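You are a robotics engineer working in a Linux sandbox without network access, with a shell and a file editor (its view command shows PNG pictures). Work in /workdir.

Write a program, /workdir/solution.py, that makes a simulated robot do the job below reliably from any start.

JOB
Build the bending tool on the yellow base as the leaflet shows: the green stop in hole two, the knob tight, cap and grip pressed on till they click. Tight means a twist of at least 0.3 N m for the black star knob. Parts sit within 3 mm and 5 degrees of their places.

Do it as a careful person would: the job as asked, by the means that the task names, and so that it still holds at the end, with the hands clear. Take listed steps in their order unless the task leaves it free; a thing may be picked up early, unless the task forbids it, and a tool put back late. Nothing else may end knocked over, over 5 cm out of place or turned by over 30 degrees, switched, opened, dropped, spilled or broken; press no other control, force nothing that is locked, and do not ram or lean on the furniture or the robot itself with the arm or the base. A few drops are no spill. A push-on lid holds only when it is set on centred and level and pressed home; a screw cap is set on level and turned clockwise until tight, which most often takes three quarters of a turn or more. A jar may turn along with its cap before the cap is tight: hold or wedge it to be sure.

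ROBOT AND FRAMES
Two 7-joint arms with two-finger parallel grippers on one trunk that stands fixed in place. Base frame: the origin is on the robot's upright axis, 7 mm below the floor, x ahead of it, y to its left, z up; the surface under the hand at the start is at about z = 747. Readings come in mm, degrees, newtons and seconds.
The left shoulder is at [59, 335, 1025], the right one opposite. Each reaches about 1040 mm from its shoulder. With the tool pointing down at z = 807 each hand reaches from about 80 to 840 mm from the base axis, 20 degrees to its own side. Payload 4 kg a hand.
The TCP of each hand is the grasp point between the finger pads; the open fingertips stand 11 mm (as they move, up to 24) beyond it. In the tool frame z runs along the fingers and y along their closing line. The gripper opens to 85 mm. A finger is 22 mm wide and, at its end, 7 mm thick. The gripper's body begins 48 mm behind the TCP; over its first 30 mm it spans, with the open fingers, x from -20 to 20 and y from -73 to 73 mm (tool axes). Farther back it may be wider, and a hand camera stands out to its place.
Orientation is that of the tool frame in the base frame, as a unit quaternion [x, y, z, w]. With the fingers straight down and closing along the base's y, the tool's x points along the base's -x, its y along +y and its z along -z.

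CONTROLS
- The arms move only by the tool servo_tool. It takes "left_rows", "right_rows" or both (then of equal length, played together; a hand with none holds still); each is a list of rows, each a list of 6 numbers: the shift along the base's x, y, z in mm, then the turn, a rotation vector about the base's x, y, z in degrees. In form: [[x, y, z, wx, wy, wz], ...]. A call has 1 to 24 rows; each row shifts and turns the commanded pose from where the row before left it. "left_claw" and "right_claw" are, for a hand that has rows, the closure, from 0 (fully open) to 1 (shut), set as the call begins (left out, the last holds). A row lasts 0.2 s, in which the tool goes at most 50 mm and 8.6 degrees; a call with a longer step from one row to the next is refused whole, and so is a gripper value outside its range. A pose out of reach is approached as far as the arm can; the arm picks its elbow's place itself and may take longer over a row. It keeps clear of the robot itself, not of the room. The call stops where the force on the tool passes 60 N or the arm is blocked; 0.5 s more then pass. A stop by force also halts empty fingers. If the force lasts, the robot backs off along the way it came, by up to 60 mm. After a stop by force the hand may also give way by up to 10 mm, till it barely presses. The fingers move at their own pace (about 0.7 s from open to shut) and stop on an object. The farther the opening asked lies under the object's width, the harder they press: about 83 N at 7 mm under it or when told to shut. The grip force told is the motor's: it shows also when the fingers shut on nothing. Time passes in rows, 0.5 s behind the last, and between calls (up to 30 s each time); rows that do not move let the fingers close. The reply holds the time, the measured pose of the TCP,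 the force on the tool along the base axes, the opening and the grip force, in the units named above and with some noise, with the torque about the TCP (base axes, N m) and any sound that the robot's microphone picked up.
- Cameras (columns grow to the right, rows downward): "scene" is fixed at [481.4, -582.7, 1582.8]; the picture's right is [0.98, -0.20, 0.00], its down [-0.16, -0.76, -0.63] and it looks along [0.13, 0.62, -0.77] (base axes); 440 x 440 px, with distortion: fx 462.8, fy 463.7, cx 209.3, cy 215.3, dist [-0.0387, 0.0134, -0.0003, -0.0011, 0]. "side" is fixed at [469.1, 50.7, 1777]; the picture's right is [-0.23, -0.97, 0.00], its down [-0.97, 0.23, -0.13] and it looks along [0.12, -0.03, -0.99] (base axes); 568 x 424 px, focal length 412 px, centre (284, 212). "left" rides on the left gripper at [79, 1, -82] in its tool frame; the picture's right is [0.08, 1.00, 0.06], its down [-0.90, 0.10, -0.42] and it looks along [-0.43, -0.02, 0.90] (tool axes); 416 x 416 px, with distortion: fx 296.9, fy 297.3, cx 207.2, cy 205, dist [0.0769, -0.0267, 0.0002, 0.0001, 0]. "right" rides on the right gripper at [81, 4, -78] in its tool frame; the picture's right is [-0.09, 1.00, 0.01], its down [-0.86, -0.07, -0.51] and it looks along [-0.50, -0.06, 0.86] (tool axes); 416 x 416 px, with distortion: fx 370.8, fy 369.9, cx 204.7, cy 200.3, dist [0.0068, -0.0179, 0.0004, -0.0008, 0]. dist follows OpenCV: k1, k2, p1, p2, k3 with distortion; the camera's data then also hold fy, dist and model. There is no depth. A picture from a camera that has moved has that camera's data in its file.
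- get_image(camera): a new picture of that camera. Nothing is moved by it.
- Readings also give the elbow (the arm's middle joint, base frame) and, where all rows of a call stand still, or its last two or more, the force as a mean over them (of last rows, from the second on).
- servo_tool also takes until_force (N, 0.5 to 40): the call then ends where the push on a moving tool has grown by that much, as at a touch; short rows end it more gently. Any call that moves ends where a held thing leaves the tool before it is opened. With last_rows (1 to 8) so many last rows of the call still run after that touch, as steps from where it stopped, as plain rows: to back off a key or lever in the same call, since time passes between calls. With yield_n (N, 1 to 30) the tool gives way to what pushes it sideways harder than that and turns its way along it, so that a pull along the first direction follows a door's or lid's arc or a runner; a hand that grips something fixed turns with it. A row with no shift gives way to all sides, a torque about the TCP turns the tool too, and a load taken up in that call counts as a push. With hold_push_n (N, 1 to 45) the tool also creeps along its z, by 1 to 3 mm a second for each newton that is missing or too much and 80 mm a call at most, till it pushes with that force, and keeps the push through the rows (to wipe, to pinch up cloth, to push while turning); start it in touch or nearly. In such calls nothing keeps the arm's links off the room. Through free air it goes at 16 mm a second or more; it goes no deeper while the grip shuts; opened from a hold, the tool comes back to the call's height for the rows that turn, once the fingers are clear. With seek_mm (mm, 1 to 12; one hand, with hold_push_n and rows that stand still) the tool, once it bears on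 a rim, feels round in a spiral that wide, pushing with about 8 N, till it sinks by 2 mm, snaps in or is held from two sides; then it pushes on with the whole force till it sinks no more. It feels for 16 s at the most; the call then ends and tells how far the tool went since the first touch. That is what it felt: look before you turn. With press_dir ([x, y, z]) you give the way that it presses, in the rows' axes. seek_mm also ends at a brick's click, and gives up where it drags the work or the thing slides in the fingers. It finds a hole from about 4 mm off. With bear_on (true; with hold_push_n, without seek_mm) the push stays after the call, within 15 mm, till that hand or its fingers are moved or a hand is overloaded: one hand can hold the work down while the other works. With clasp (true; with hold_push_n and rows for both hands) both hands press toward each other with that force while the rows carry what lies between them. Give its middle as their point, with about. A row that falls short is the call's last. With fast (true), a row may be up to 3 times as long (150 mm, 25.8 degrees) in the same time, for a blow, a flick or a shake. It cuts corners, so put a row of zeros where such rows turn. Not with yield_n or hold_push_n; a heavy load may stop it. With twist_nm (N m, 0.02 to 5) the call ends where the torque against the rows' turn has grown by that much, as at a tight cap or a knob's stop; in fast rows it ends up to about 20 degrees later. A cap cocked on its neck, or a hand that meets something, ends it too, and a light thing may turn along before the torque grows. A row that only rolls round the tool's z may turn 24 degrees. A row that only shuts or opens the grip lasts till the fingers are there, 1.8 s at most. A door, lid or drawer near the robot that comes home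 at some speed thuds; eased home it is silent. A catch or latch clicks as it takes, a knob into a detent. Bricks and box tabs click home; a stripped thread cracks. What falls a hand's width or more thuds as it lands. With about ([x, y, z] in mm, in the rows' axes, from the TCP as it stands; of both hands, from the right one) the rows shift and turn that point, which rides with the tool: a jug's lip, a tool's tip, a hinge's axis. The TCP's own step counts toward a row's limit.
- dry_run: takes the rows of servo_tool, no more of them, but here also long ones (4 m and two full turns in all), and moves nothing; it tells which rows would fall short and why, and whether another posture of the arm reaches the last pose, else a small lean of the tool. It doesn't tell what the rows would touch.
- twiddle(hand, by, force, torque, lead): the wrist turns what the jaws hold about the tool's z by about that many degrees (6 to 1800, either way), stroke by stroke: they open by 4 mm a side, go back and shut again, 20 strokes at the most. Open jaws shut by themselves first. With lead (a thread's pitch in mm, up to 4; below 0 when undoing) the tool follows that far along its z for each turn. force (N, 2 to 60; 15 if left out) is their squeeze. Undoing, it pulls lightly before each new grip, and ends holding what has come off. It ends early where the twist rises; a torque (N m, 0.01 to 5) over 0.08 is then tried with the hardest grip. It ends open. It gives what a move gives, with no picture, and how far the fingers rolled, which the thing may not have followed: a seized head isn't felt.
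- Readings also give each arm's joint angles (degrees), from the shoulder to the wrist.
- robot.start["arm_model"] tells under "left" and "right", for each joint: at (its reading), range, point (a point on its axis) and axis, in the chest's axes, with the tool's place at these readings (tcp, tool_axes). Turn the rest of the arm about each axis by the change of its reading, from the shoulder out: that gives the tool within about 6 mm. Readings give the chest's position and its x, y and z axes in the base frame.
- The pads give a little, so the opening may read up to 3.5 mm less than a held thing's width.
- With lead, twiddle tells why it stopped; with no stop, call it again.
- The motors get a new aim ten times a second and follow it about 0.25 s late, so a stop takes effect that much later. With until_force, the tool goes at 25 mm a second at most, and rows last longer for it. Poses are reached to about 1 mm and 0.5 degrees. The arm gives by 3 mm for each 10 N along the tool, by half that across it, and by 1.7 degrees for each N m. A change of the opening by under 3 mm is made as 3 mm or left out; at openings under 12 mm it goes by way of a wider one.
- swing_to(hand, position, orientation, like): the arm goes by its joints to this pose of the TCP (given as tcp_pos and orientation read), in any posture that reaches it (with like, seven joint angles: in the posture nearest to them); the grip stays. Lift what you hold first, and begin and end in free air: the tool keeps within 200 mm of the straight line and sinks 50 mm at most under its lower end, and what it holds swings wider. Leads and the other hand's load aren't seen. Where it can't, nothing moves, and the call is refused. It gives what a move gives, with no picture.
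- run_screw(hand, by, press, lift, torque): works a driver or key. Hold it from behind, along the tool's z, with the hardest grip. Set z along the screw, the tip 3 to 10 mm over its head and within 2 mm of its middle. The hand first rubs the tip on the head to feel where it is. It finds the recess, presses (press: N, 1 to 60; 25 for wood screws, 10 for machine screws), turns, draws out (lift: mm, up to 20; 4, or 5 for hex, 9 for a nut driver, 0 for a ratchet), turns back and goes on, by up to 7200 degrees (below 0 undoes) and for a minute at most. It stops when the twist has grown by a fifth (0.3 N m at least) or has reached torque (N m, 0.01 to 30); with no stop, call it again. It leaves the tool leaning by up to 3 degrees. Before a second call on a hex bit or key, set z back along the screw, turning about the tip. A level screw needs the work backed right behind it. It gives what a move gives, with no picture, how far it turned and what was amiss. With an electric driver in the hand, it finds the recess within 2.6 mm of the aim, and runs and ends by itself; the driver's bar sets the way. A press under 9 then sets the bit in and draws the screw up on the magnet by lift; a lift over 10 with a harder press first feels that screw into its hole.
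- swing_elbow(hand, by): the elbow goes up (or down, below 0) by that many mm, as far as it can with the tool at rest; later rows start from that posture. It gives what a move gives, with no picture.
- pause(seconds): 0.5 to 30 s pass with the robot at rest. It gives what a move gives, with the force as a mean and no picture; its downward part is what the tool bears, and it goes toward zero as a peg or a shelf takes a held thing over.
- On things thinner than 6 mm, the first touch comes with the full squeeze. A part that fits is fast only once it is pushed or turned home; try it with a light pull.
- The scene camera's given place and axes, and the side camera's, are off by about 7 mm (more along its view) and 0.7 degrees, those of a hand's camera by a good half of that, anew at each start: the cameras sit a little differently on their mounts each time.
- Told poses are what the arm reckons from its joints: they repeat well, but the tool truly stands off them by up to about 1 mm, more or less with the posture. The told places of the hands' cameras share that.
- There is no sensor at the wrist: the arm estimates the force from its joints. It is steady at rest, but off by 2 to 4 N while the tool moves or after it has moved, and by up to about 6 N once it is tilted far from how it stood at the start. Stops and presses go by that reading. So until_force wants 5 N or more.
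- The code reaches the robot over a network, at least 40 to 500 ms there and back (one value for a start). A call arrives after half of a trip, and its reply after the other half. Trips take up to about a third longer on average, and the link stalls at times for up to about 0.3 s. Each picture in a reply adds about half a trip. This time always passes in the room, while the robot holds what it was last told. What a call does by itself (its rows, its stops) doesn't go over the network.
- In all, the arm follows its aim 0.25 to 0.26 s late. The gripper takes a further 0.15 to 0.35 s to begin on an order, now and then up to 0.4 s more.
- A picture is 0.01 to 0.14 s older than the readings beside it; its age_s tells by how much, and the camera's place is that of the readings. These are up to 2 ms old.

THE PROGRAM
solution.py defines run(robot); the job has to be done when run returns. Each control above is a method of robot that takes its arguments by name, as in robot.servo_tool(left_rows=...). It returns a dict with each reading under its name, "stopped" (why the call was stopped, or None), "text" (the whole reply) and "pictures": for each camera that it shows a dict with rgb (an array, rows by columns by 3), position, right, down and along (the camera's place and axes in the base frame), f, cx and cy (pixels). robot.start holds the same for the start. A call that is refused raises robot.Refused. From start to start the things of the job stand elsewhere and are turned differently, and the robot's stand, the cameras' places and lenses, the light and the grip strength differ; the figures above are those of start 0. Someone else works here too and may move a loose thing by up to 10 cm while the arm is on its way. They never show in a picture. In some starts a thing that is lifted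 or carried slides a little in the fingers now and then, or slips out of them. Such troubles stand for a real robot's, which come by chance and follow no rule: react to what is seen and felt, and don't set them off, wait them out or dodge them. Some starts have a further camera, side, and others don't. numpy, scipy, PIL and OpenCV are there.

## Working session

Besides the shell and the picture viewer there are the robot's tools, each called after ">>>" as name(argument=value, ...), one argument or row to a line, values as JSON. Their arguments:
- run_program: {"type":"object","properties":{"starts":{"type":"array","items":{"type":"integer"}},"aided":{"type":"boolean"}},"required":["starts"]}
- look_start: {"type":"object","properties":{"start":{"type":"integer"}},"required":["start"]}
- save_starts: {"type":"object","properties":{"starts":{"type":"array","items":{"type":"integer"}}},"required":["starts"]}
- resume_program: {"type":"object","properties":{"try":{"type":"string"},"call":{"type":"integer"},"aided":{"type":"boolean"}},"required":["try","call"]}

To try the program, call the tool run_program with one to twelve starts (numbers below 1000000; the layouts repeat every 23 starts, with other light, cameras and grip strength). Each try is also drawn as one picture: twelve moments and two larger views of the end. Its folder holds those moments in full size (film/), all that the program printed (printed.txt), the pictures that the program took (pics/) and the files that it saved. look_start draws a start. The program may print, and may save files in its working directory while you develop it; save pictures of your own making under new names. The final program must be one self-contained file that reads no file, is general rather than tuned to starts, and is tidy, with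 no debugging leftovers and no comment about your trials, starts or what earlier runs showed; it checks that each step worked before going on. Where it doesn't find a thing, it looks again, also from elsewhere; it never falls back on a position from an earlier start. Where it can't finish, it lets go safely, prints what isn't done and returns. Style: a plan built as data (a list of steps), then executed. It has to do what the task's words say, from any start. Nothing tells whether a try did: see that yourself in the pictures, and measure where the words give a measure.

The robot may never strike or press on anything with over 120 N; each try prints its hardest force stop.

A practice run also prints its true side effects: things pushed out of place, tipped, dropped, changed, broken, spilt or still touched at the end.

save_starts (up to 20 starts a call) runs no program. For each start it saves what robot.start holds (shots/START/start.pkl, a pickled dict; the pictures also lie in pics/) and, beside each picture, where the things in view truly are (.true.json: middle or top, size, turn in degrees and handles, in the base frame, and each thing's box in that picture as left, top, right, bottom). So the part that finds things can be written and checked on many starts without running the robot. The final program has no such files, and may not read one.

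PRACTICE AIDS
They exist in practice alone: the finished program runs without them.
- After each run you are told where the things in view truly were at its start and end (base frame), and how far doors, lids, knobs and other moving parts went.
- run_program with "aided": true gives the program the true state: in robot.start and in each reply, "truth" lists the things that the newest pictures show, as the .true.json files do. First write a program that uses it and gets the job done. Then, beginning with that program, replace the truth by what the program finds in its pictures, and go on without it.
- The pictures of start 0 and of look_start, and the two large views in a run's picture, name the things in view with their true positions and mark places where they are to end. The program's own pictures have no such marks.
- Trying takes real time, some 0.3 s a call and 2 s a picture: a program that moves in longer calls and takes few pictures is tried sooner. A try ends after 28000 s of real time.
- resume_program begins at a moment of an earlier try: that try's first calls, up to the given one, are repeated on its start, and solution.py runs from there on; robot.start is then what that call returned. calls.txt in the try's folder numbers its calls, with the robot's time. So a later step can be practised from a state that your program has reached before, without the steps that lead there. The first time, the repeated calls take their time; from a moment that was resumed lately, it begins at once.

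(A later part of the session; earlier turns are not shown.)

```bash
cd /workdir && cat src/h_plan.py
```

```text
# ---------------------------------------------------------------- choosing holds and routes

HOVER = 110
ANY_SIDE, LEANS = range(0, 360, 15), range(-60, 61, 12)


class Grasp(NamedTuple):
    """Where a part may be held: its width there, how far above its foot the fingertips stay, the sides
    that the camera may be on (all alike to the part), how the fingers may lean, and how far along it is."""
    width: float
    floor: float
    sides: range = ANY_SIDE
    leans: range = LEANS
    along: float = 0
    cost: float = 0


GRASPS = {
    'ring': [Grasp(36, 1.4)], 'die': [Grasp(50, 3)], 'washer': [Grasp(34, 1.4)],
    'knob': [Grasp(37, 11, range(0, 360, 60))], 'pin': [Grasp(12, 19.5)], 'roller': [Grasp(32, 3)],
    'cap': [Grasp(22, 2.5)], 'grip': [Grasp(26, 32)], 'stop': [Grasp(28, 36)],
    'lever': [Grasp(45 - 0.103 * x, 14, (180,), range(-30, 31, 10), x, abs(x - 72) / 25) for x in (56, 72, 88)],
}
# These don't do for fitting a part; they serve to lay it down elsewhere.
MAKESHIFT_GRASPS = {
    'grip': [Grasp(26, 25, (0, 180), [sign * lean for lean in range(66, 115, 12) for sign in (1, -1)])],
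    'lever': [Grasp(37.6, 14, (0,), range(-10, 31, 10), 72)]
    + [Grasp(12, LEVER_TOP + 3, (side,), range(-24, 37, 12), SPIGOT, 0.8 + abs(abs(side) - 90) / 40)
       for side in (-115, -90, -65, 65, 90, 115)],
}


class Transfer(NamedTuple):
    """How a part gets to a target: hold is the tool's pose in the part's frame."""
    cost: float = np.inf
    side: str = ''
    width: float = 0
    hold: Pose = None
    target: Pose = None


def gripper_boxes(width, spare):
    """One side of the gripper as boxes: x, y and z ranges, the radius of the edges, the least gap to keep."""
    inner, outer, tip = width / 2, width / 2 + spare, fingertip(width)
    return np.array([(-11, 11, inner, outer + 6.5, tip - 38, tip, 3.2, 1.2),
                     (-9, 9, inner, outer + 13, tip - 50, tip - 6, 2, 1.5),
                     (-19.5, 19.5, inner - 3, outer + 33, tip - 62, tip - 40, 6, 2.5),
                     (-20, 20, -71, 71, -105, tip - 60, 10, 3),
                     (-45, 45, -45, 45, -380, -85, 44, 8),
                     (-55, -30, -18, 18, -118, -82, 2, 6),
                     (40, 100, -18, 18, -118, -76, 2, 6),
                     (35, 80, -47, 47, -162, -143, 2, 8)])


class Room:
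    """The bench and the things on it, as something to keep clear of."""

    def __init__(self, bodies, bench):
        self.points, self.bench = np.vstack([body.skin for body in bodies]), bench
        self.tree = cKDTree(self.points)

    def gaps(self, tool, width, spare=0):
        """For each box of the gripper: its gap to the things, its height over the bench, the least allowed."""
        boxes = gripper_boxes(width, spare)
        low, high, radius, least = boxes[:, 0:6:2], boxes[:, 1:6:2], boxes[:, 6], boxes[:, 7]
        middle, half = (low + high) / 2, (high - low) / 2 - radius[:, None]
        bottom = np.minimum(tool(middle), tool(middle * [1, -1, 1]))[:, 2] - half @ np.abs(tool.R[2]) - radius
        points = self.points[self.points[:, 2] > bottom.min() + (1 if spare else -40)]
        x, y, z = tool.inv()(points).T
        near = np.c_[x, np.abs(y), z][(np.abs(x - 20) < 115) & (np.abs(y) < 105) & (z < 60)]
        gaps = norm(np.maximum(np.abs(near[:, None] - middle) - half, 0)).min(0, initial=200) - radius
        return gaps, bottom - self.bench, least

    def crowding(self, tool, width):
        """0 if the opened gripper comes down to this pose with room to spare, infinite if it can't."""
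        worst = 0
        for lift in (0, 20, 40):
            gaps, heights, least = self.gaps(tool.shifted(lift * UP), width, FINGER_GAP)
            if (np.minimum(gaps, heights + 1) < least).any():
                return np.inf
            worst = max(worst, np.sum((least / gaps) ** 2))
        return worst

    def leeway(self, hand, tool):
        """The least gap around the hand and its load at this pose."""
        leeway = np.min(self.gaps(tool, hand.opening)[:2])
        if hand.load:
            skin = hand.carried(tool).skin[::7]
            leeway = min(leeway, self.tree.query(skin, distance_upper_bound=40)[0].min(), skin[:, 2].min() - self.bench)
        return leeway


def cheapest(options, further_cost):
    """The best of the (cost, option) pairs; the further cost is reckoned only where it can matter."""
    best = np.inf, None
    for cost, option in sorted(options, key=lambda pair: pair[0]):
        if cost < best[0]:
            best = min(best, (cost + further_cost(option), option), key=lambda pair: pair[0])
    return best


def hold_pose(part, bench, grasp, lean, side):
    """The tool in the part's frame, with as much of the pads on the part as its floor and the bench allow."""
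    sin, cos = np.abs(heading(lean)[1::-1])
    beyond = min(5, abs(lean) / 3) * cos
    if abs(part.pose.axis[2]) < 0.7:
        beyond = min(12, part.point((grasp.floor + 4) * UP)[2] - bench - 2) - 4 - 7 * cos
    tip = part.scale * (grasp.along * X + grasp.floor * UP) + (4 + 7 * sin) * UP + np.sign(lean) * beyond * heading(side)
    axes = tool_axes(side, lean)
    return Pose(tip - (fingertip(grasp.width * part.scale) - 4) * axes[:, 2], axes)


def effort(arm, tool, rise, shunned):
    """How hard it is for the arm to come down to this pose; poses like those that have failed count extra."""
    slant, skew = angle_between(tool.axis, -UP), abs(tool.R[2, 1])
    failures = sum(np.exp(-(norm(turn_vector(tool.R @ pose.R.T)) / 20) ** 2 - (norm(tool.p - pose.p) / 40) ** 2)
                   for side, pose in shunned if side == arm)
    return (strain(arm, tool) + strain(arm, tool.shifted(rise * UP))) / 2 + (slant / 55) ** 2 + 3 * skew + failures


def plan_transfer(room, part, target, rise, grasps, shunned):
    """The easiest way to take the part from where it lies to the target in one hold."""
    best = Transfer()
    for arm, grasp in itertools.product(SIDES, grasps):
        width = grasp.width * part.scale
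        for lean in sorted(grasp.leans, key=abs):
            holds = {side: hold_pose(part, room.bench, grasp, lean, side) for side in grasp.sides}
            total, sides = grasp.cost, []
            for pose, height in ((part.pose, HOVER + 50 * (part.name == 'lever')), (target, rise)):
                efforts = [(total + effort(arm, pose @ hold, height, shunned), side) for side, hold in holds.items()]
                total, side = cheapest([pair for pair in efforts if pair[0] < best.cost],
                                       lambda side: room.crowding(pose @ holds[side], width))
                if total >= best.cost:
                    break
                sides.append(side)
            else:
                best = Transfer(total, arm, width, holds[sides[0]], target @ Pose(R=turn((sides[1] - sides[0]) * UP)))
    return best


def plan_stroke(room, knob, shunned):
    """The arm and the poses, 6 degrees apart, of the handiest clockwise stroke on the knob."""
    grasp, options = GRASPS['knob'][0], []
    for arm, lean in itertools.product(SIDES, (0, 8, 16, 24)):
        circuit = [knob.pose @ hold_pose(knob, room.bench, grasp, lean, -angle) for angle in range(0, 360, 6)]
        efforts = [effort(arm, tool, 40, shunned) for tool in circuit]
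        for first, sixths in itertools.product(range(0, 60, 10), (1, 2, 3)):
            stroke = slice(first, first + 10 * sixths + 1)
            options.append((max((efforts * 2)[stroke]) + 1.2 / sixths + lean / 30, (arm, (circuit * 2)[stroke])))
    return cheapest(options, lambda option: max(room.crowding(tool, grasp.width * knob.scale + 5)
                                                for tool in option[1][::3]))[1]


def plan_route(room, hand, goal):
    """Poses to pass on the way to the goal: straight there, or higher up and nearer to the shoulder."""
    def drawn_in(pose, rise, pull):
        return pose.shifted(rise * UP + pull * unit(([59, 335 * SIDES[hand.side], 0] - pose.p) * [1, 1, 0]))

    def trouble(route):
        poses = [pose for a, b in zip([hand.aim] + route, route) for pose in way(hand.side, a, b, 20)[1:]]
        return sum(20 * ramp(room.leeway(hand, pose), 25, 0) ** 3 + ramp(strain(hand.side, pose), 0.7, 1.3) ** 2
                   for pose in poses)

    routes = [(0, [goal])]
    for rise, pull in itertools.product((30, 70, 130), (0, 60, 150)):
        first, last = drawn_in(hand.aim, rise, pull), drawn_in(goal, rise, pull)
        upright = Pose([450, (first.p[1] + last.p[1]) / 2, room.bench + 240], tool_axes(0))
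        cost = 0.2 + (rise + pull) / 300
        routes += [(cost, [first, last, goal]), (cost + 0.7, [first, upright, last, goal])]
    return cheapest(routes, trouble)[1]


def plan_view(room, hand, spot, distance, earlier):
    """A pose from which the hand's camera sees the spot, and from another side than the earlier views did."""
    options = []
    for facing, lean, extra in itertools.product(ANY_SIDE, range(-15, 46, 15), (0, 60, 130)):
        axes = tool_axes(facing, lean)
        ray = axes @ hand.camera.mount.R @ unit([0, -0.1, 1])
        tool = Pose(spot - (distance + extra) * ray - axes @ hand.camera.mount.p, axes)
        likeness = sum(np.exp(-(angle_between(ray, spot - view.pose.p) / 25) ** 2)
                       + np.exp(-(wrap(facing - view.tool.yaw) / 50) ** 2) for view in earlier)
        if tool.p[2] > room.bench + 125:
            options.append((strain(hand.side, tool) + 2 * likeness + extra / 100
                            + norm(turn_vector(axes @ hand.aim.R.T)) / 400, tool))
    return cheapest(options, lambda tool: 0 if room.leeway(hand, tool) > 25 else np.inf)[1]
```

```bash
cd /workdir && cat src/i_job.py dev/tail.py
```

```text
# ---------------------------------------------------------------- the job

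class Step(NamedTuple):
    """A part, the thing that carries it, and its seat on that thing. entry is how far above the seat it
    meets its post or hole, proud how far above the seat it rests until the finish takes it home."""
    part: str
    on: str
    seat: np.ndarray
    entry: float
    proud: float = 0
    finish: str = ''


PLAN = [
    Step('ring', 'base', 20 * UP, entry=74.5),
    Step('lever', 'base', 28 * UP, entry=66.5),
    Step('die', 'base', 50 * UP, entry=44.5),
    Step('washer', 'base', 74 * UP, entry=20.5),
    Step('knob', 'base', 80 * UP, entry=14.5, proud=8.3, finish='screw'),
    Step('pin', 'lever', ROLLER_SEAT * X + 8 * UP, entry=14),
    Step('roller', 'lever', ROLLER_SEAT * X + 25 * UP, entry=30),
    Step('cap', 'lever', ROLLER_SEAT * X + 46 * UP, entry=9, proud=1.3, finish='press'),
    Step('grip', 'lever', SPIGOT * X + LEVER_TOP * UP, entry=40, proud=1.3, finish='press'),
    Step('stop', 'base', HOLES[2] + 6 * UP, entry=14),
]
ROUGH_BENCH = 742
TIGHT = 0.55
LEVER_DROOP = 0.9
POKES = [radius * heading(angle) for radius, count in ((0, 1), (0.9, 5), (1.8, 9), (2.8, 12))
         for angle in np.arange(count) * 360 / count]


class Job:
    """The two hands and what they know of the bench."""

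    def __init__(self, robot):
        self.hands = {side: Hand(robot, side) for side in SIDES}
        self.hand = self.hands['left']
        self.things, self.done, self.shunned = {}, [], []
        self.clutter = None

    @property
    def base(self):
        return self.things['base']

    def others(self, *names):
        return [body for name, body in self.things.items() if name not in names]

    def room(self, *without):
        return Room(self.others(*without), self.base.pose.p[2])

    def seat(self, step, lift=0.0):
        carrier = self.things[step.on]
        if step.on == 'lever' and 'lever' not in self.done:
            carrier = self.seated(PLAN[1])
        return Pose(carrier.point(step.seat + lift * UP), carrier.pose.R)

    def seated(self, step, lift=0.0):
        return Body(step.part, self.seat(step, lift), self.base.scale)

    # ------------------------------------------------------------ getting about

    def travel(self, goal):
        for pose in plan_route(self.room(), self.hand, goal) if self.things else [goal]:
            self.hand.go(pose, 20 if self.hand.load else 45)

    def use(self, side):
        """Changes to this hand, parking the other."""
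        if side != self.hand.side:
            self.travel(self.hand.parking)
            self.hand = self.hands[side]
        return self.hand

    # ------------------------------------------------------------ looking

    def survey(self, shift=0):
        """Views of the whole work area from above."""
        views, axes = [], tool_axes(0, 28)
        for side in sorted(SIDES, key=lambda side: side != self.hand.side):
            hand = self.use(side)
            hand.open_to(85)
            for y, xs in ((450, (420, 610, 800)), (270, (800, 610, 420)), (90, (420, 610, 800))):
                for x in xs:
                    eye = np.array([x - abs(shift), y * SIDES[side] + 30 + shift, ROUGH_BENCH + 395])
                    self.travel(Pose(eye - axes @ hand.camera.mount.p, axes))
                    views.append(hand.look())
        return views

    def look_at(self, spot, distances, side=None):
        """Views of the spot from different sides."""
        hand, views = self.use(side or self.hand.side), []
        hand.open_to(85)
        for distance in distances:
            pose = plan_view(self.room(), hand, spot, distance, views)
            if pose:
                self.travel(pose)
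                views.append(hand.look())
        return views

    def nearest_side(self, spot):
        return min(SIDES, key=lambda side: abs(spot[1] - 335 * SIDES[side]) - 150 * (side == self.hand.side))

    def take_stock(self):
        """Measures the base, and with it the cameras; then finds all the rest."""
        self.use('right')
        for shift in (0, 50, -50):
            views = self.survey(shift)
            spot = spot_base(views, ROUGH_BENCH + PLATE)
            foot = Pose(spot - PLATE * UP, turn(-90 * UP))
            self.things = {'base': Body('base', foot, 1.0), 'leaflet': Body('leaflet', foot @ Pose(140 * Y, turn(60 * X)), 1.0)}
            close = [view for side in (self.hand.side, *set(SIDES) - {self.hand.side})
                     for view in self.look_at(spot, (330, 270, 270, 250), side)]
            base = measure_base(spot, views + close)
            if base:
                self.things = {'base': base, 'leaflet': find_leaflet(views, base)}
                self.things.update(find_things(USUAL_WAYS, views + close, base, self.others()))
                self.clutter = (edginess(views, base.pose.p[2]) > 0.3) & ~ndimage.binary_dilation(cells_under(self.others()), iterations=12)
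                log('base', base.pose.p, base.pose.yaw, base.scale, *[f"{n} {getattr(b, 'score', 0):.2f}" for n, b in self.things.items()])  # DEV
                keep('stock', self, views + close)  # DEV
                return
        raise Setback('the yellow base was not found')

    def search(self, name):
        """Looks for a loose part: near where it was last, then all over the bench."""
        last = self.things.pop(name, None)
        looks = [lambda shift=shift: self.survey(shift) for shift in (25, -40)]
        if last:
            spot = np.r_[last.middle[:2], self.base.pose.p[2]]
            looks.insert(0, lambda: self.look_at(spot, (360, 330, 330, 300), self.nearest_side(spot)))
        for look in looks:
            views = look()
            keep('search_' + name, self, views)  # DEV
            found = find_things({name: USUAL_WAYS[name] + TUMBLED_WAYS.get(name, [])}, views, self.base, self.others())
            if found:
                return self.things.update(found)
        raise Setback(f'the {name} was not found')

    def locate(self, name):
        """Takes a close look at a loose part, searching for it if it isn't where it was."""
        for _ in range(3):
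            if name in self.things:
                spot = self.things[name].middle
                distances = (300, 270, 270) if name == 'lever' else (230, 230)
                views = self.look_at(spot, distances, self.nearest_side(spot))
                part, share = fit_loose(self.things[name], views)
                log('locate', name, part.pose.p, part.pose.p - self.things[name].pose.p, share, edge_scores(part, views), off(part))  # DEV
                keep('locate_' + name, self, views, part)  # DEV
                if share > 0.4:
                    sunk = self.base.pose.p[2] - part.skin[:, 2].min()
                    self.things[name] = part.at(part.pose.shifted(sunk * UP * (sunk > -1.5 and name != 'lever')))
                    return
            self.search(name)
        raise Setback(f'the {name} could not be made out')

    def follow_lever(self, views, shift=np.zeros(3)):
        """Measures how the fitted lever is turned on the post; shift is how far off the views show the base."""
        lever = self.things['lever']
        blinds = self.others('lever', 'leaflet') + ([self.hand.carried()] if self.hand.load else [])
        seen, share = fit(lever.at(lever.pose.shifted(shift)), views, (0, 0, 0), (0, 0, 5), blinds, (12, 6, 4, 2.5),
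                          Pose(lever.pose.p + shift))
        log('   lever', wrap(seen.pose.yaw - self.base.pose.yaw), share)  # DEV
        if share > 0.3:
            self.things['lever'] = seen.at(seen.pose.shifted(-shift))

    # ------------------------------------------------------------ handling

    def pick(self, name, transfer):
        hand, part = self.use(transfer.side), self.things[name]
        self.shunned.append((hand.side, part.pose @ transfer.hold))
        self.travel((part.pose @ transfer.hold).shifted(HOVER * UP))
        hand.open_to(transfer.width + 2 * FINGER_GAP)
        for lift, reaches in ((45, (12, 7, 4, 2.5)), (15, (6, 4, 2.5))):
            hand.go((part.pose @ transfer.hold).shifted(lift * UP), 5, until_force=12)
            view = hand.look()
            seen, share = fit(part, [view], (3, 3, 0), (0, 0, 2), self.others(name), reaches, Pose(part.middle))
            log('   track', lift, seen.pose.p - part.pose.p, wrap(seen.pose.yaw - part.pose.yaw), share)  # DEV
            keep('track_' + name, self, [view], seen)  # DEV
            if share < 0.3:
                raise Setback(f'the {name} is no longer where it was')
            self.things[name] = part = seen
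        short = hand.lower(part.pose @ transfer.hold)
        if short > 2.5:
            raise Setback(f'the fingers met something on their way to the {name}')
        hand.open_to(transfer.width - 3.5 if name == 'grip' else 0)
        view = hand.look()
        if abs(hand.opening - transfer.width + 1) > 4:
            raise Setback(f'the fingers did not close on the {name}')
        seen, share = fit(part, [view], (2, 2, 0), (0, 0, 2), self.others(name), frame=Pose(part.middle))
        log('   shut', short, hand.opening, transfer.width, hand.reading('grip_force'), seen.pose.p - part.pose.p, share)  # DEV
        keep('shut_' + name, self, [view], seen)  # DEV
        hand.load = self.things.pop(name).at(view.tool.inv() @ seen.pose)
        log('   load-plan', hand.load.pose.p - transfer.hold.inv().p, turn_vector(hand.load.pose.R @ transfer.hold.R))  # DEV
        self.check_hold(view, adopt=False)  # DEV
        hand.lift(HOVER, 4.6)
        hand.aim = hand.tool
        self.shunned.pop()
        self.check_hold(hand.look())

    def check_hold(self, view, adopt=True):
        """Sees whether the load still sits in the fingers as it did, and notes it if it has slid."""
        hand = self.hand
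        held, lever = hand.carried(view.tool), hand.load.name == 'lever'
        sightline = Pose(15 * UP, turn(swing(UP, 15 * UP - hand.camera.mount.p)))
        seen, share = fit(held, [view], (3, 0.3, 0), (0, 6, 3 * lever), reaches=(8, 5, 3, 2.5), frame=view.tool @ sightline)
        ray, moved = (view.tool @ sightline).axis, (seen.pose @ held.pose.inv() @ view.tool)(sightline.p) - view.tool(sightline.p)
        sideways = ray * [1, 1, 0.05]
        seen = seen.at(seen.pose.shifted(-ray * (moved @ sideways) / (ray @ sideways)))
        slide, tilt = norm(moved), angle_between(seen.pose.axis, held.pose.axis)
        log('   hold', slide, seen.middle - held.middle, turn_vector(seen.pose.R @ held.pose.R.T) @ view.tool.R, share, hand.opening, off(held))  # DEV
        keep('hold_' + held.name, self, [view], seen)  # DEV
        if adopt and (slide > 0.7 or tilt > 3):
            hand.load = seen.at(view.tool.inv() @ seen.pose)

    def free_places(self, name):
        """Places on the bare bench for the part, clear of the things and of the finished tool, nearest first."""
        part = self.things.get(name) or self.hand.carried()
        taken = cells_under(self.others(name) + [self.seated(step) for step in PLAN])
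        space = CELL * np.minimum(ndimage.distance_transform_edt(~taken), ndimage.distance_transform_edt(~self.clutter) + 10)
        spots = [self.base.pose([x, y, 0]) for x in range(-300, 301, 30) for y in range(-250, 81, 30)]
        tilt, yaws = {'lever': (4.7, range(0, 360, 30)), 'grip': (90, range(0, 360, 60))}.get(name, (0, ONCE))
        for spot, yaw in itertools.product(sorted(spots, key=lambda spot: norm(spot - part.middle)), yaws):
            place = laid(name, part.scale, tilt, yaw, spot)
            cells = np.rint((place.skin[::9, :2] - AREA[0, 0]) / CELL).astype(int)
            if self.base.pose.inv()(place.skin)[:, 1].min() > -290 and cells.min() >= 0 and space[tuple(cells.T)].min() > 40:
                yield place

    def plan_fitting(self, step, part):
        """How to take the part to its seat once the steps before this one are done."""
        earlier = list(itertools.takewhile(lambda other: other is not step, PLAN))
        bodies = self.others(step.part, *(other.part for other in earlier)) + [self.seated(other) for other in earlier]
        return plan_transfer(Room(bodies, self.base.pose.p[2]), part, self.seat(step, step.proud), step.entry + 25,
                             GRASPS[step.part], self.shunned)

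    def plan_aside(self, step):
        """How to lay the part down where it is in nobody's way and can be fitted from."""
        name, best, tried = step.part, Transfer(), 0
        room, grasps = self.room(name), GRASPS[name] + MAKESHIFT_GRASPS.get(name, [])
        if not plan_transfer(room, self.things[name], self.things[name].pose, HOVER, grasps, self.shunned).side:
            return best
        for place in itertools.islice(self.free_places(name), 150):
            transfer = plan_transfer(room, self.things[name], place.pose, HOVER, grasps, self.shunned)
            if transfer.cost < best.cost:
                best = min(best, transfer._replace(cost=transfer.cost + self.plan_fitting(step, place).cost),
                           key=lambda option: option.cost)
            tried += best.cost < np.inf
            if tried > (24 if name in MAKESHIFT_GRASPS else 4):
                break
        return best

    def set_aside(self, step, needed=False):
        """Lays the part down elsewhere, if that is needed or makes fitting it much easier."""
        direct = np.inf if needed else self.plan_fitting(step, self.things[step.part]).cost
        transfer = self.plan_aside(step) if direct > 2.2 else Transfer()
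        if transfer.cost + 0.8 < direct:
            log('aside', step.part, direct, describe(transfer, self.things[step.part]))  # DEV
            self.pick(step.part, transfer)
            self.put_down(transfer.target)
            self.locate(step.part)
        elif needed:
            raise Setback(f'the {step.part} is in the way and cannot be set aside')

    def put_down(self, target):
        hand = self.hand
        goal = target @ hand.load.pose.inv()
        self.travel(goal.shifted(HOVER * UP))
        hand.go(goal.shifted(15 * UP), 5, until_force=12)
        if hand.lower(goal.shifted(-3 * UP)) > 9:
            raise Setback(f'something is in the way of putting the {hand.load.name} down')
        self.release(HOVER)

    def release(self, rise):
        part = self.hand.carried()
        self.things[part.name] = part
        self.hand.let_go()
        self.hand.lift(rise)

    # ------------------------------------------------------------ fitting

    def sight(self, step, spin):
        """Looks at the load over its seat; gives the tool's pose for having it rest there."""
        hand = self.hand
        view = hand.look()
        self.check_hold(view)
        seen, share = fit(self.base, [view], (1, 1, 1), others=self.others('base', 'leaflet') + [hand.carried()])
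        shift = seen.pose.p - self.base.pose.p
        log('   sight', shift, share, view.sees(self.base))  # DEV
        shift *= view.sees(self.base) > 0.35 and share > 0.3 and norm(shift) < 3
        if step.on == 'lever':
            self.follow_lever([view], shift)
        return self.seat(step, step.proud).shifted(shift) @ spin @ hand.load.pose.inv()

    def insert(self, step, target):
        """Lowers the load onto its seat, feeling about for the way in where it is held up."""
        hand, spin = self.hand, self.seat(step, step.proud).inv() @ target
        entry = (step.entry - step.proud) * self.base.scale
        goal = target @ hand.load.pose.inv()
        self.shunned.append((hand.side, goal))
        self.travel(goal.shifted((entry + 25) * UP))
        for lift in (10, 4):
            goal = self.sight(step, spin)
            hand.move(goal.shifted((entry + lift) * target.axis), 3, until_force=8)
        if step.part == 'grip':
            goal = self.feel_down(goal, target.axis, entry - 14, 7)
            hand.open_to(0)
        self.feel_down(goal, target.axis, 0, min(8, 0.6 * entry))
        self.shunned.pop()

    def feel_down(self, goal, axis, height, slack):
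        """Gets down along the axis to this height over the goal; gives the goal as it was felt to be."""
        hand = self.hand
        for count, poke in enumerate(POKES):
            if count:
                hand.move(hand.aim.shifted(2 * UP), 10)
                hand.move(goal.shifted(poke + (hand.aim.p[2] - goal.p[2]) * axis), 10)
            short = hand.lower(goal.shifted(poke + (height - 3) * axis), force=min(8 + count, 14)) - 3
            log('   poke', count, short, hand.tool.p - goal.p, hand.reading('ft_force'))  # DEV
            if short < slack:
                return goal.shifted(poke)
        raise Setback(f'the {hand.load.name} would not go down onto its seat')

    def press(self):
        """Presses the load harder and harder until it clicks."""
        hand = self.hand
        for force in (12, 22, 30, 36, 41, 45):
            if 'snap' not in hand.sounds:
                hand.push_down(force)
                log('   press', force, hand.tool.p, hand.reading('ft_force'), hand.sounds.split())  # DEV
        hand.push_down(1)
        if 'snap' not in hand.sounds:
            raise Setback(f'the {hand.load.name} did not click')

    def screw(self):
        """Turns the knob, stroke by stroke, until it is tight."""
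        knob = self.things['knob']
        plan = plan_stroke(self.room('knob'), knob, self.shunned)
        if not plan:
            raise Setback('neither hand can turn the knob')
        hand, stroke = self.use(plan[0]), plan[1]
        log('   stroke', plan[0], len(stroke), stroke[0].yaw, angle_between(stroke[0].axis, -UP))  # DEV
        wide, rows = 42 * knob.scale + 2 * FINGER_GAP, rows_along(stroke)
        self.travel(stroke[0].shifted(40 * UP))
        hand.open_to(wide)
        hand.go(stroke[0], 4, until_force=10)
        idle, firm = hand.twist(12), 0
        for _ in range(8 * 60 // len(rows)):
            hand.open_to(0)
            if abs(hand.opening - 38 * knob.scale) > 5:
                raise Setback('the fingers did not close on the knob')
            at = 0
            while at < len(rows) and firm < 2:
                hand.push_down(5, rows[at:at + 1])
                twist = hand.twist() - idle
                firm = firm + 1 if twist > TIGHT else 0
                if twist < 0.2:
                    hand.push_down(5, rows[at + 1:], twist_nm=0.5)
                at = max(at + 1, np.argmin([norm(turn_vector(pose.R @ hand.tool.R.T)) for pose in stroke]))
                log('   twist', at, twist, hand.tool.p - stroke[at].p, hand.opening, hand.reading('ft_force'))  # DEV
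            sunk = (hand.tool.p[2] - stroke[0].p[2]) * UP
            hand.open_to(wide)
            hand.aim = hand.tool
            if firm == 2:
                return hand.lift(50)
            hand.send(rows_along([hand.tool] + [pose.shifted(sunk) for pose in stroke[::-1]]))
        raise Setback('the knob did not get tight')

    def check_seated(self, step):
        """Sees that the part sits on its seat."""
        self.things[step.part] = self.seated(step)
        if step.part == 'lever':
            self.things['lever'].pose @= Pose(0.3 * UP, turn(LEVER_DROOP * Y))
        views = self.look_at(self.things[step.part].middle, (240, 240))
        if 'lever' in (step.part, *self.done):
            self.follow_lever(views)
        part = self.things['lever'] if step.part == 'lever' else self.seated(step)
        seen, share = fit(part, views, (1, 1, 3), (0, 3 * (step.part == 'lever'), 0), others=self.others(step.part, 'leaflet'), reaches=(7, 5, 3, 2.5))
        log('seated', step.part, seen.pose.p - part.pose.p, angle_between(seen.pose.axis, UP), share, off(seen))  # DEV
        keep('seated_' + step.part, self, views, seen)  # DEV
        self.things[step.part] = part

    def make_way(self):
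        """Sets aside the loose parts that the lever would meet or shut in."""
        outline = cKDTree(self.seated(PLAN[1]).skin[:, :2])
        for later in PLAN[2:]:
            gap = outline.query(self.things[later.part].skin[:, :2])[0].min() if later.part in self.things else np.inf
            if gap < 100:
                self.locate(later.part)
                self.set_aside(later, needed=gap < 8)

    def carry_out(self, step):
        if step.part == 'lever':
            self.make_way()
        self.locate(step.part)
        self.set_aside(step)
        transfer = self.plan_fitting(step, self.things[step.part])
        if not transfer.side:
            raise Setback(f'neither hand can take the {step.part} to its seat')
        log('fit', step.part, describe(transfer, self.things[step.part]))  # DEV
        self.pick(step.part, transfer)
        self.hand.sounds = ''
        self.insert(step, transfer.target)
        if step.finish == 'press':
            self.press()
        self.release(max(step.entry, 30) + 25)
        if step.finish == 'screw':
            self.screw()
        self.check_seated(step)
        self.done.append(step.part)

    def recover(self):
        """After a setback: gets the hand clear and empty."""
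        hand = self.hand
        if hand.load and not self.holding():
            self.things[hand.load.name], hand.load = hand.carried(), None
        if not hand.load:
            hand.let_go()
        rise = self.base.pose.p[2] + 160 - hand.tool.p[2]
        if rise > 0:
            hand.move(hand.aim.shifted(rise * UP), 5, until_force=20)
        if hand.load:
            room, hold = self.room(), hand.load.pose.inv()
            targets = [place.pose @ Pose(R=turn(spin * UP)) for place in itertools.islice(self.free_places(hand.load.name), 30)
                       for spin in (ONCE if hand.load.name == 'lever' else ANY_SIDE)]
            _, target = cheapest([(effort(hand.side, target @ hold, HOVER, self.shunned), target) for target in targets],
                                 lambda target: room.crowding(target @ hold, hand.opening))
            self.put_down(target)

    def holding(self):
        hand = self.hand
        return hand.reading('grip_force') > 2 and hand.opening > 5


def run(robot):
    job = Job(robot)
    job.take_stock()
    for step in PLAN:
        for _ in range(4):
            try:
                job.carry_out(step)
                break
            except Setback as setback:
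                print(f'{step.part}: {setback}')
                log('SETBACK', setback)  # DEV
                job.recover()
        else:
            break
    job.travel(job.hand.parking)
    print('done:', len(job.done))


# ---- development harness
import pickle, time, traceback
np.set_printoptions(precision=2, suppress=True, linewidth=220)
TRUE_NAMES={'bar stop':'stop','thrust ring':'ring','bending lever':'lever','forming die':'die','thick washer':'washer','roller pin':'pin','steel roller':'roller','black star knob':'knob','pin cap':'cap','lever grip':'grip'}
DEV=dict(truth={},kept=[],calls=0,t=0,pics={})
LOG=open('log.txt','w') if __name__!='__main__' else None
def log(*a): print(f"[{DEV['calls']} {DEV['t']:.0f}s]",*[f'{x:.2f}' if isinstance(x,(float,np.floating)) else x for x in a],file=LOG,flush=True)
def off(b):
    t=DEV['truth'].get(b.name)
    if t is None: return ''
    sk=b.skin; return f"err {np.round(b.middle-t['centre'],1)} tilt {t.get('tilt')}"
def describe(t,part):
    if not t.side: return 'none'
    a,b=part.pose@t.hold,t.target@t.hold
    return f"{t.side} cost {t.cost:.2f} pick yaw {a.yaw:.0f} slant {angle_between(a.axis,-UP):.0f} {np.round(posture(t.side,a))} place {np.round(t.target.p)} yaw {b.yaw:.0f} slant {angle_between(b.axis,-UP):.0f} {np.round(posture(t.side,b))}"
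def plain(b): return b and (b.name,b.pose.p,b.pose.R,b.scale)
def keep(tag,job,views,body=None):
    DEV['kept'].append(dict(tag=tag,call=DEV['calls'],things=[plain(b) for b in job.things.values()],body=plain(body),load=plain(job.hand.load),side=job.hand.side,done=list(job.done),truth=dict(DEV['truth']),
        views=[(v.number,[s for s,h in job.hands.items() if h.camera is v.camera][0],v.opening) for v in views],
        cams={s:(h.camera.told.p,h.camera.told.R,h.camera.mount.p,h.camera.mount.R,np.median(h.camera.casts,0)) for s,h in job.hands.items()}))
_view_init=View.__init__
def _init(self,picture,camera,opening):
    _view_init(self,picture,camera,opening); self.number=DEV['calls']; DEV['pics'][self.number]={k:v for k,v in picture.items() if k!='rgb'}
    DEV['pics'][self.number]['png']=cv2.imencode('.png',picture['rgb'])[1]
View.__init__=_init
class Spy:
    def __init__(s,r): s.r=r; s.start=r.start; s.Refused=r.Refused
    def __getattr__(s,n):
        def call(**k):
            o=getattr(s.r,n)(**k); DEV['calls']+=1; DEV['t']=o.get('t',DEV['t'])
            if n=='get_image':
                for t in o.get('truth') or []:
                    if t['name'] in TRUE_NAMES: DEV['truth'][TRUE_NAMES[t['name']]]=t
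            st=o.get('stopped')
            if st and 'as much as was asked' not in st: log('!! stopped',st)
            if o.get('heard'): log('!! heard',o['heard'])
            if n!='dry_run' and 'out of reach' in o['text']: log('!! reach',[l for l in o['text'].split('\n') if 'reach' in l or 'joint angles' in l])
            return o
        return call
_run=run
def run(robot):
    t=time.process_time()
    try: _run(Spy(robot))
    except Exception: log(traceback.format_exc()); print(traceback.format_exc()[-150:])
    log('cpu',time.process_time()-t)
    pickle.dump(dict(kept=DEV['kept'],pics=DEV['pics']),open('kept.pkl','wb'))
```

```bash
cd /workdir && ls runs | tail -20; cut -c1-260 runs/023_start2/log.txt | head -150
```

```text
017_start14
017_start3
017_start4
017_start5
017_start6
017_start7
017_start8
017_start9
018_start1
019_start1
019_start2
019_start5
019_start9
020_start5
021_start5
022_start5
023_start1
023_start2
023_start5
023_start9
[88 136s] base [594.78  70.74 740.24] -84.18 0.93 base 0.00 leaflet 0.00 cap 0.71 stop 0.70 grip 0.69 lever 0.68 knob 0.68 die 0.67 holder 0.66 rest 0.65 ring 0.65 washer 0.60 stand 0.59 roller 0.54 pin 0.36
[96 182s] locate ring [668.86 378.8  748.25] [0.34 0.03 0.26] 0.71 [0.78] err [-0.1  0.8  1. ] tilt 0
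[96 182s] fit ring left cost 1.21 pick yaw 98 slant 36 [628.  22.  63.  65.] place [595.  71. 759.] yaw -129 slant 36 [585.  57.  67. -50.]
[102 196s]    track 45 [0.02 0.65 0.  ] 0.20 0.75
[105 199s]    track 15 [-0.16 -0.    0.  ] 0.40 0.70
[109 205s]    shut 0.80 32.80 33.35 48.3 [ 0.16 -0.53  0.  ] 0.66
[109 205s]    load-plan [-0.1   0.02  0.93] [-0.16 -0.23 -0.16]
[109 205s]    hold 0.03 [ 0.01 -0.    0.03] [-0.   -0.03  0.  ] 0.66 32.80 err [-0.1  0.9  1. ] tilt 0
[112 212s]    hold 0.15 [-0.03 -0.15 -0.16] [-0.01 -0.84  0.03] 0.72 32.80 err [-0.1  0.9  0.9] tilt 0
[116 221s]    hold 0.17 [-0.11  0.12  0.05] [-0.   -0.15  0.01] 0.72 32.80 err [-0.4  0.   0.7] tilt 0
[116 221s]    sight [ 0.09 -0.42  0.69] 0.72 0.85
[119 224s]    hold 0.16 [-0.11  0.12  0.03] [-0.   -0.14  0.  ] 0.71 32.80 err [-0.   0.1  1.4] tilt 0
[119 224s]    sight [ 0.04 -0.43  0.49] 0.71 0.90
[123 236s]    poke 0 0.55 [-0.03  0.33  0.65] [ 3.6 -2.8 -1.2]
[132 249s] seated ring [0.15 0.34 0.67] 0.00 0.70 err [-0.1  0.1  1.1] tilt 0
[140 265s] locate die [ 518.91 -123.49  740.49] [-0.19 -0.01  0.55] 0.69 [0.73] err [-0.1  0.5  0.6] tilt 0
[148 281s] locate pin [619.69 171.15 741.25] [0.71 0.3  0.38] 0.57 [0.39] err [0.7 0.1 1. ] tilt 0
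[155 293s] locate grip [570.22 -84.45 752.99] [0.67 0.18 0.  ] 0.77 [0.68] err [0.5 0.6 1. ] tilt 90
[155 293s] aside grip inf left cost 2.00 pick yaw -97 slant 0 [646.  17.  62. -51.] place [435. -97. 752.] yaw -60 slant 0 [541.  21.  47.   4.]
[160 333s]    track 45 [-0.08  0.25  0.  ] 4.46 0.80
[163 336s]    track 15 [-0.28 -0.33  0.  ] 45.42 0.74
[167 341s]    shut -0.42 22.80 24.09 8.6 [-1.09  0.46 -0.  ] 0.56
[167 341s]    load-plan [-0.25  0.13 -0.01] [ 0.08 -0.24  0.32]
[167 341s]    hold 0.20 [ 0.03 -0.01  0.27] [-0.01 -1.08  0.04] 0.69 22.80 err [0.5 1.  0.2] tilt 90
[170 348s]    hold 0.23 [-0.01  0.    0.33] [-0.01 -0.7   0.03] 0.66 22.80 err [0.5 0.7 0.4] tilt 90
[172 352s] !! stopped stopped in row 7 (left hand): the held thing left the tool; the commanded pose is now the measured one
[172 352s] SETBACK the left hand was stopped (stopped in row 7 (left hand): the held thing left the tool; the commanded pose is now the measured one)
[182 371s] locate die [ 518.92 -123.32  740.71] [0.02 0.17 0.46] 0.69 [0.73] err [-0.1  0.7  0.8] tilt 0
[190 389s] locate pin [619.58 170.84 740.77] [-0.11 -0.31  0.52] 0.60 [0.43] err [ 0.6 -0.2  0.5] tilt 0
[202 414s] locate lever [ 738.06 -158.44  741.3 ] [-0.16 -0.58 -0.8 ] 0.75 [0.76] err [-0.2  0.  -0.4] tilt 5
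[202 414s] fit lever right cost 0.19 pick yaw 8 slant 5 [612.  22.  53. -22.] place [595.  71. 766.] yaw 96 slant 0 [646.  17.  65.  55.]
[207 424s]    track 45 [0.25 0.08 0.  ] 0.10 0.72
[210 428s]    track 15 [0.01 0.01 0.  ] -0.04 0.64
[214 433s]    shut 0.53 34.80 34.82 47.5 [0.05 0.41 0.  ] 0.63
[214 433s]    load-plan [ 0.2  -0.08  0.86] [ 0.07 -0.24 -0.02]
[214 433s]    hold 0.01 [-0.11 -0.04 -0.19] [ 0.1   1.02 -0.1 ] 0.60 34.80 err [ 0.1  0.5 -0.4] tilt 5
[217 440s]    hold 0.16 [-0.16 -0.24 -0.27] [ 0.14  1.68 -0.13] 0.66 34.80 err [ 0.1  0.  -0.4] tilt 5
[220 445s]    hold 0.02 [ 0.04 -0.14 -0.19] [ 0.03  1.1  -0.  ] 0.69 34.80 err [-1.3 -0.5 -0.2] tilt 1
[220 445s]    sight [-0.78 -0.01  0.46] 0.70 0.92
[223 448s]    hold 0.03 [ 0.05 -0.14 -0.17] [ 0.03  1.13 -0.  ] 0.68 34.80 err [-1.3 -0.3  0. ] tilt 1
[223 448s]    sight [-0.8  -0.27  0.53] 0.71 0.90
[227 459s]    poke 0 -1.46 [ 1.01 -0.26 -1.36] [-0.4 -1.4  1.3]
[236 472s]    lever 0.06 0.64
[236 472s] seated lever [-0.41  0.47 -0.04] 1.65 0.69 err [-0.7 -0.1 -0.1] tilt 1
[243 483s] locate die [ 519.06 -123.73  740.17] [ 0.14 -0.41 -0.08] 0.67 [0.71] err [0.1 0.3 0.3] tilt 0
[243 483s] fit die left cost 0.18 pick yaw -73 slant 0 [652.  17.  63. -19.] place [595.  71. 787.] yaw 21 slant 0 [605.  17.  60.  58.]
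[249 500s]    track 45 [0.53 0.33 0.  ] 0.06 0.63
[252 503s]    track 15 [-0.06 -0.16  0.  ] 0.32 0.56
[256 509s]    shut 0.62 45.50 46.32 46.9 [-0.55  0.6   0.  ] 0.46
[256 509s]    load-plan [-0.37  0.06 -0.02] [0.08 0.17 0.23]
[256 509s]    hold 0.34 [ 0.   -0.03  0.49] [-0.02 -1.42  0.05] 0.53 45.50 err [-0.   1.1 -0.6] tilt 0
[259 517s]    hold 0.32 [ 0.03 -0.05  0.47] [-0.03 -2.22  0.08] 0.56 45.50 err [ 0.1  1.1 -0.4] tilt 0
[262 522s]    hold 0.32 [ 0.05 -0.01  0.46] [-0.02 -1.68  0.06] 0.56 45.50 err [-0.5 -0.1 -0.4] tilt 0
[262 522s]    sight [0.47 0.08 0.2 ] 0.76 1.00
[265 525s]    hold 0.33 [0.03 0.01 0.48] [-0.02 -1.51  0.05] 0.56 45.50 err [-0.4 -0.1 -1. ] tilt 0
[265 525s]    sight [ 0.49 -0.08  0.41] 0.77 0.98
[269 534s]    poke 0 -0.19 [-0.55 -0.01 -0.19] [-2.1 -2.2 -4.1]
[278 546s]    lever 0.77 0.68
[278 546s] seated die [0.52 0.14 0.34] 0.00 0.69 err [ 0.3 -0.1  0. ] tilt 1
[285 557s] locate washer [542.45 276.35 748.34] [0.28 0.16 0.18] 0.81 [0.81] err [0.5 0.3 1.1] tilt 0
[285 557s] fit washer left cost 0.11 pick yaw 26 slant 0 [490.  23.  41.  53.] place [595.  71. 809.] yaw -9 slant 0 [609.  17.  62.  28.]
[290 565s]    track 45 [ 0.26  0.03 -0.  ] 0.18 0.79
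[293 568s]    track 15 [ 0.09 -0.09  0.  ] 0.18 0.76
[297 574s]    shut 0.34 30.80 31.50 47.8 [ 0.09 -0.12  0.  ] 0.70
[297 574s]    load-plan [ 0.1  -0.15  0.36] [ 0.07 -0.13  0.02]
[297 574s]    hold 0.03 [-0.06 -0.07 -0.01] [-0.01 -0.73  0.03] 0.70 30.80 err [0.9 0.2 1.1] tilt 0
[300 581s]    hold 0.10 [-0.04 -0.13  0.03] [-0.01 -0.81  0.03] 0.71 30.80 err [ 0.2 -0.   1.2] tilt 0
[303 585s]    hold 0.40 [ 0.06 -0.16  0.54] [ 0.01  0.85 -0.03] 0.67 30.80 err [0.5 0.3 0.7] tilt 0
[303 585s]    sight [0.47 0.14 0.67] 0.72 0.98
[306 588s]    hold 0.38 [ 0.05 -0.15  0.51] [ 0.01  0.82 -0.03] 0.64 30.80 err [0.3 0.5 0.3] tilt 0
[306 588s]    sight [ 0.13 -0.1   0.32] 0.69 0.95
[309 594s]    poke 0 1.00 [-0.34  0.05  1.2 ] [ 0.3 -0.3  0.3]
[318 606s]    lever 0.66 0.63
[318 606s] seated washer [-0.24 -0.19  1.6 ] 0.00 0.73 err [ 0.5 -0.5  1.2] tilt 1
[325 616s] locate knob [764.14 326.64 740.66] [ 0.25 -0.13  0.44] 0.86 [0.76] err [0.1 0.6 0.8] tilt 0
[325 616s] fit knob left cost 0.21 pick yaw 4 slant 12 [643.  21.  50.  17.] place [595.  71. 822.] yaw -84 slant 12 [581.   5.  53. -58.]
[330 624s]    track 45 [-0.18  0.16  0.  ] -0.01 0.76
[333 627s]    track 15 [-0.12 -0.69  0.  ] -0.12 0.04
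[333 627s] SETBACK the knob is no longer where it was
[342 643s] locate knob [762.78 326.43 739.91] [-1.18 -0.36 -0.33] 0.02 [0.] err [-89.2   5.4   0. ] tilt 0
[362 673s] locate knob [852.24 321.87 738.4 ] [-0.08  0.04 -1.59] 0.83 [0.79] err [ 0.2  0.9 -1.5] tilt 0
[362 673s] fit knob left cost 1.26 pick yaw 130 slant 36 [686.  22.  50. 104.] place [595.  71. 822.] yaw -144 slant 36 [542.  62.  61. -60.]
[367 685s]    track 45 [-0.47  0.44 -0.  ] 0.36 0.76
[370 689s]    track 15 [ 0.61 -0.57  0.  ] -0.13 0.66
[374 694s]    shut 0.28 34.50 34.28 47.2 [ 0.5  -0.57  0.  ] 0.62
[374 694s]    load-plan [0.1  0.25 0.28] [-0.95 -0.23 -0.67]
[374 694s]    hold 0.02 [ 0.11 -0.13 -0.01] [-0.01 -0.93  0.03] 0.66 34.50 err [ 0.9 -0.8  0.4] tilt 0
[377 701s]    hold 0.41 [-0.66  0.6  -0.21] [ 0.07  4.88 -0.18] 0.53 34.50 err [ 0.5 -0.2  0.3] tilt 0
[379 708s] !! stopped stopped in row 23 (left hand): the held thing left the tool; the commanded pose is now the measured one
[379 708s] !! heard thud
[379 708s] SETBACK the left hand was stopped (stopped in row 23 (left hand): the held thing left the tool; the commanded pose is now the measured one)
[387 719s] locate knob [657.58 174.94 893.39] [-1.02  0.34 -0.28] 0.15 [0.] err [-141.3  197.4  143.3] tilt 59
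[465 831s] locate knob [798.4  -21.38 747.88] [ 1.19  3.5  -1.46] 0.42 [0.37] err [-0.   0.3 -0.9] tilt 59
[465 831s] fit knob right cost 0.94 pick yaw 156 slant 32 [688.  51.  58.  99.] place [595.  71. 822.] yaw 96 slant 24 [624.   9.  54.  72.]
[470 842s]    track 45 [-4.36 -5.1   0.  ] -15.17 0.33
[473 845s]    track 15 [-0.83 -0.88  0.  ] -5.40 0.38
[477 850s] SETBACK the fingers did not close on the knob
[479 855s] !! reach ['left_joint angles: [-157.7, -10.6, -108.8, 99.0, -10.4, 77.6, 21.0]', 'right_joint angles: [-145.2, -85.6, -121.0, 1.1, -28.0, 86.6, 102.0]', 'right hand out of reach, approached as far as the arm can: row 7 (row 7: joint 3, 4 at its end 
[479 855s] Traceback (most recent call last):
  File "solution.py", line 1465, in run
    job.carry_out(step)
    ~~~~~~~~~~~~~^^^^^^
  File "solution.py", line 1425, in carry_out
    self.pick(step.part, transfer)
    ~~~~~~~~~^^^^^^^^^^^^^^^^^^^^^
  File "solution.py", line 1214, in pick
    raise Setback(f'the fingers did not close on the {name}')
<run_path>.Setback: the fingers did not close on the knob

During handling of the above exception, another exception occurred:

Traceback (most recent call last):
  File "solution.py", line 1519, in run
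    try: _run(Spy(robot))
         ~~~~^^^^^^^^^^^^
  File "solution.py", line 1470, in run
    job.recover()
    ~~~~~~~~~~~^^
  File "solution.py", line 1445, in recover
    hand.move(hand.aim.shifted(rise * UP), 5, until_force=20)
    ~~~~~~~~~^^^^^^^^^^^^^^^^^^^^^^^^^^^^^^^^^^^^^^^^^^^^^^^^
  File "solution.py", line 623, in move
    raise Setback(f"the {self.side} hand was stopped ({self.reply['stopped'] or 'out of reach'})")
<run_path>.Setback: the right hand was stopped (out of reach)

[479 855s] cpu 85.25
```

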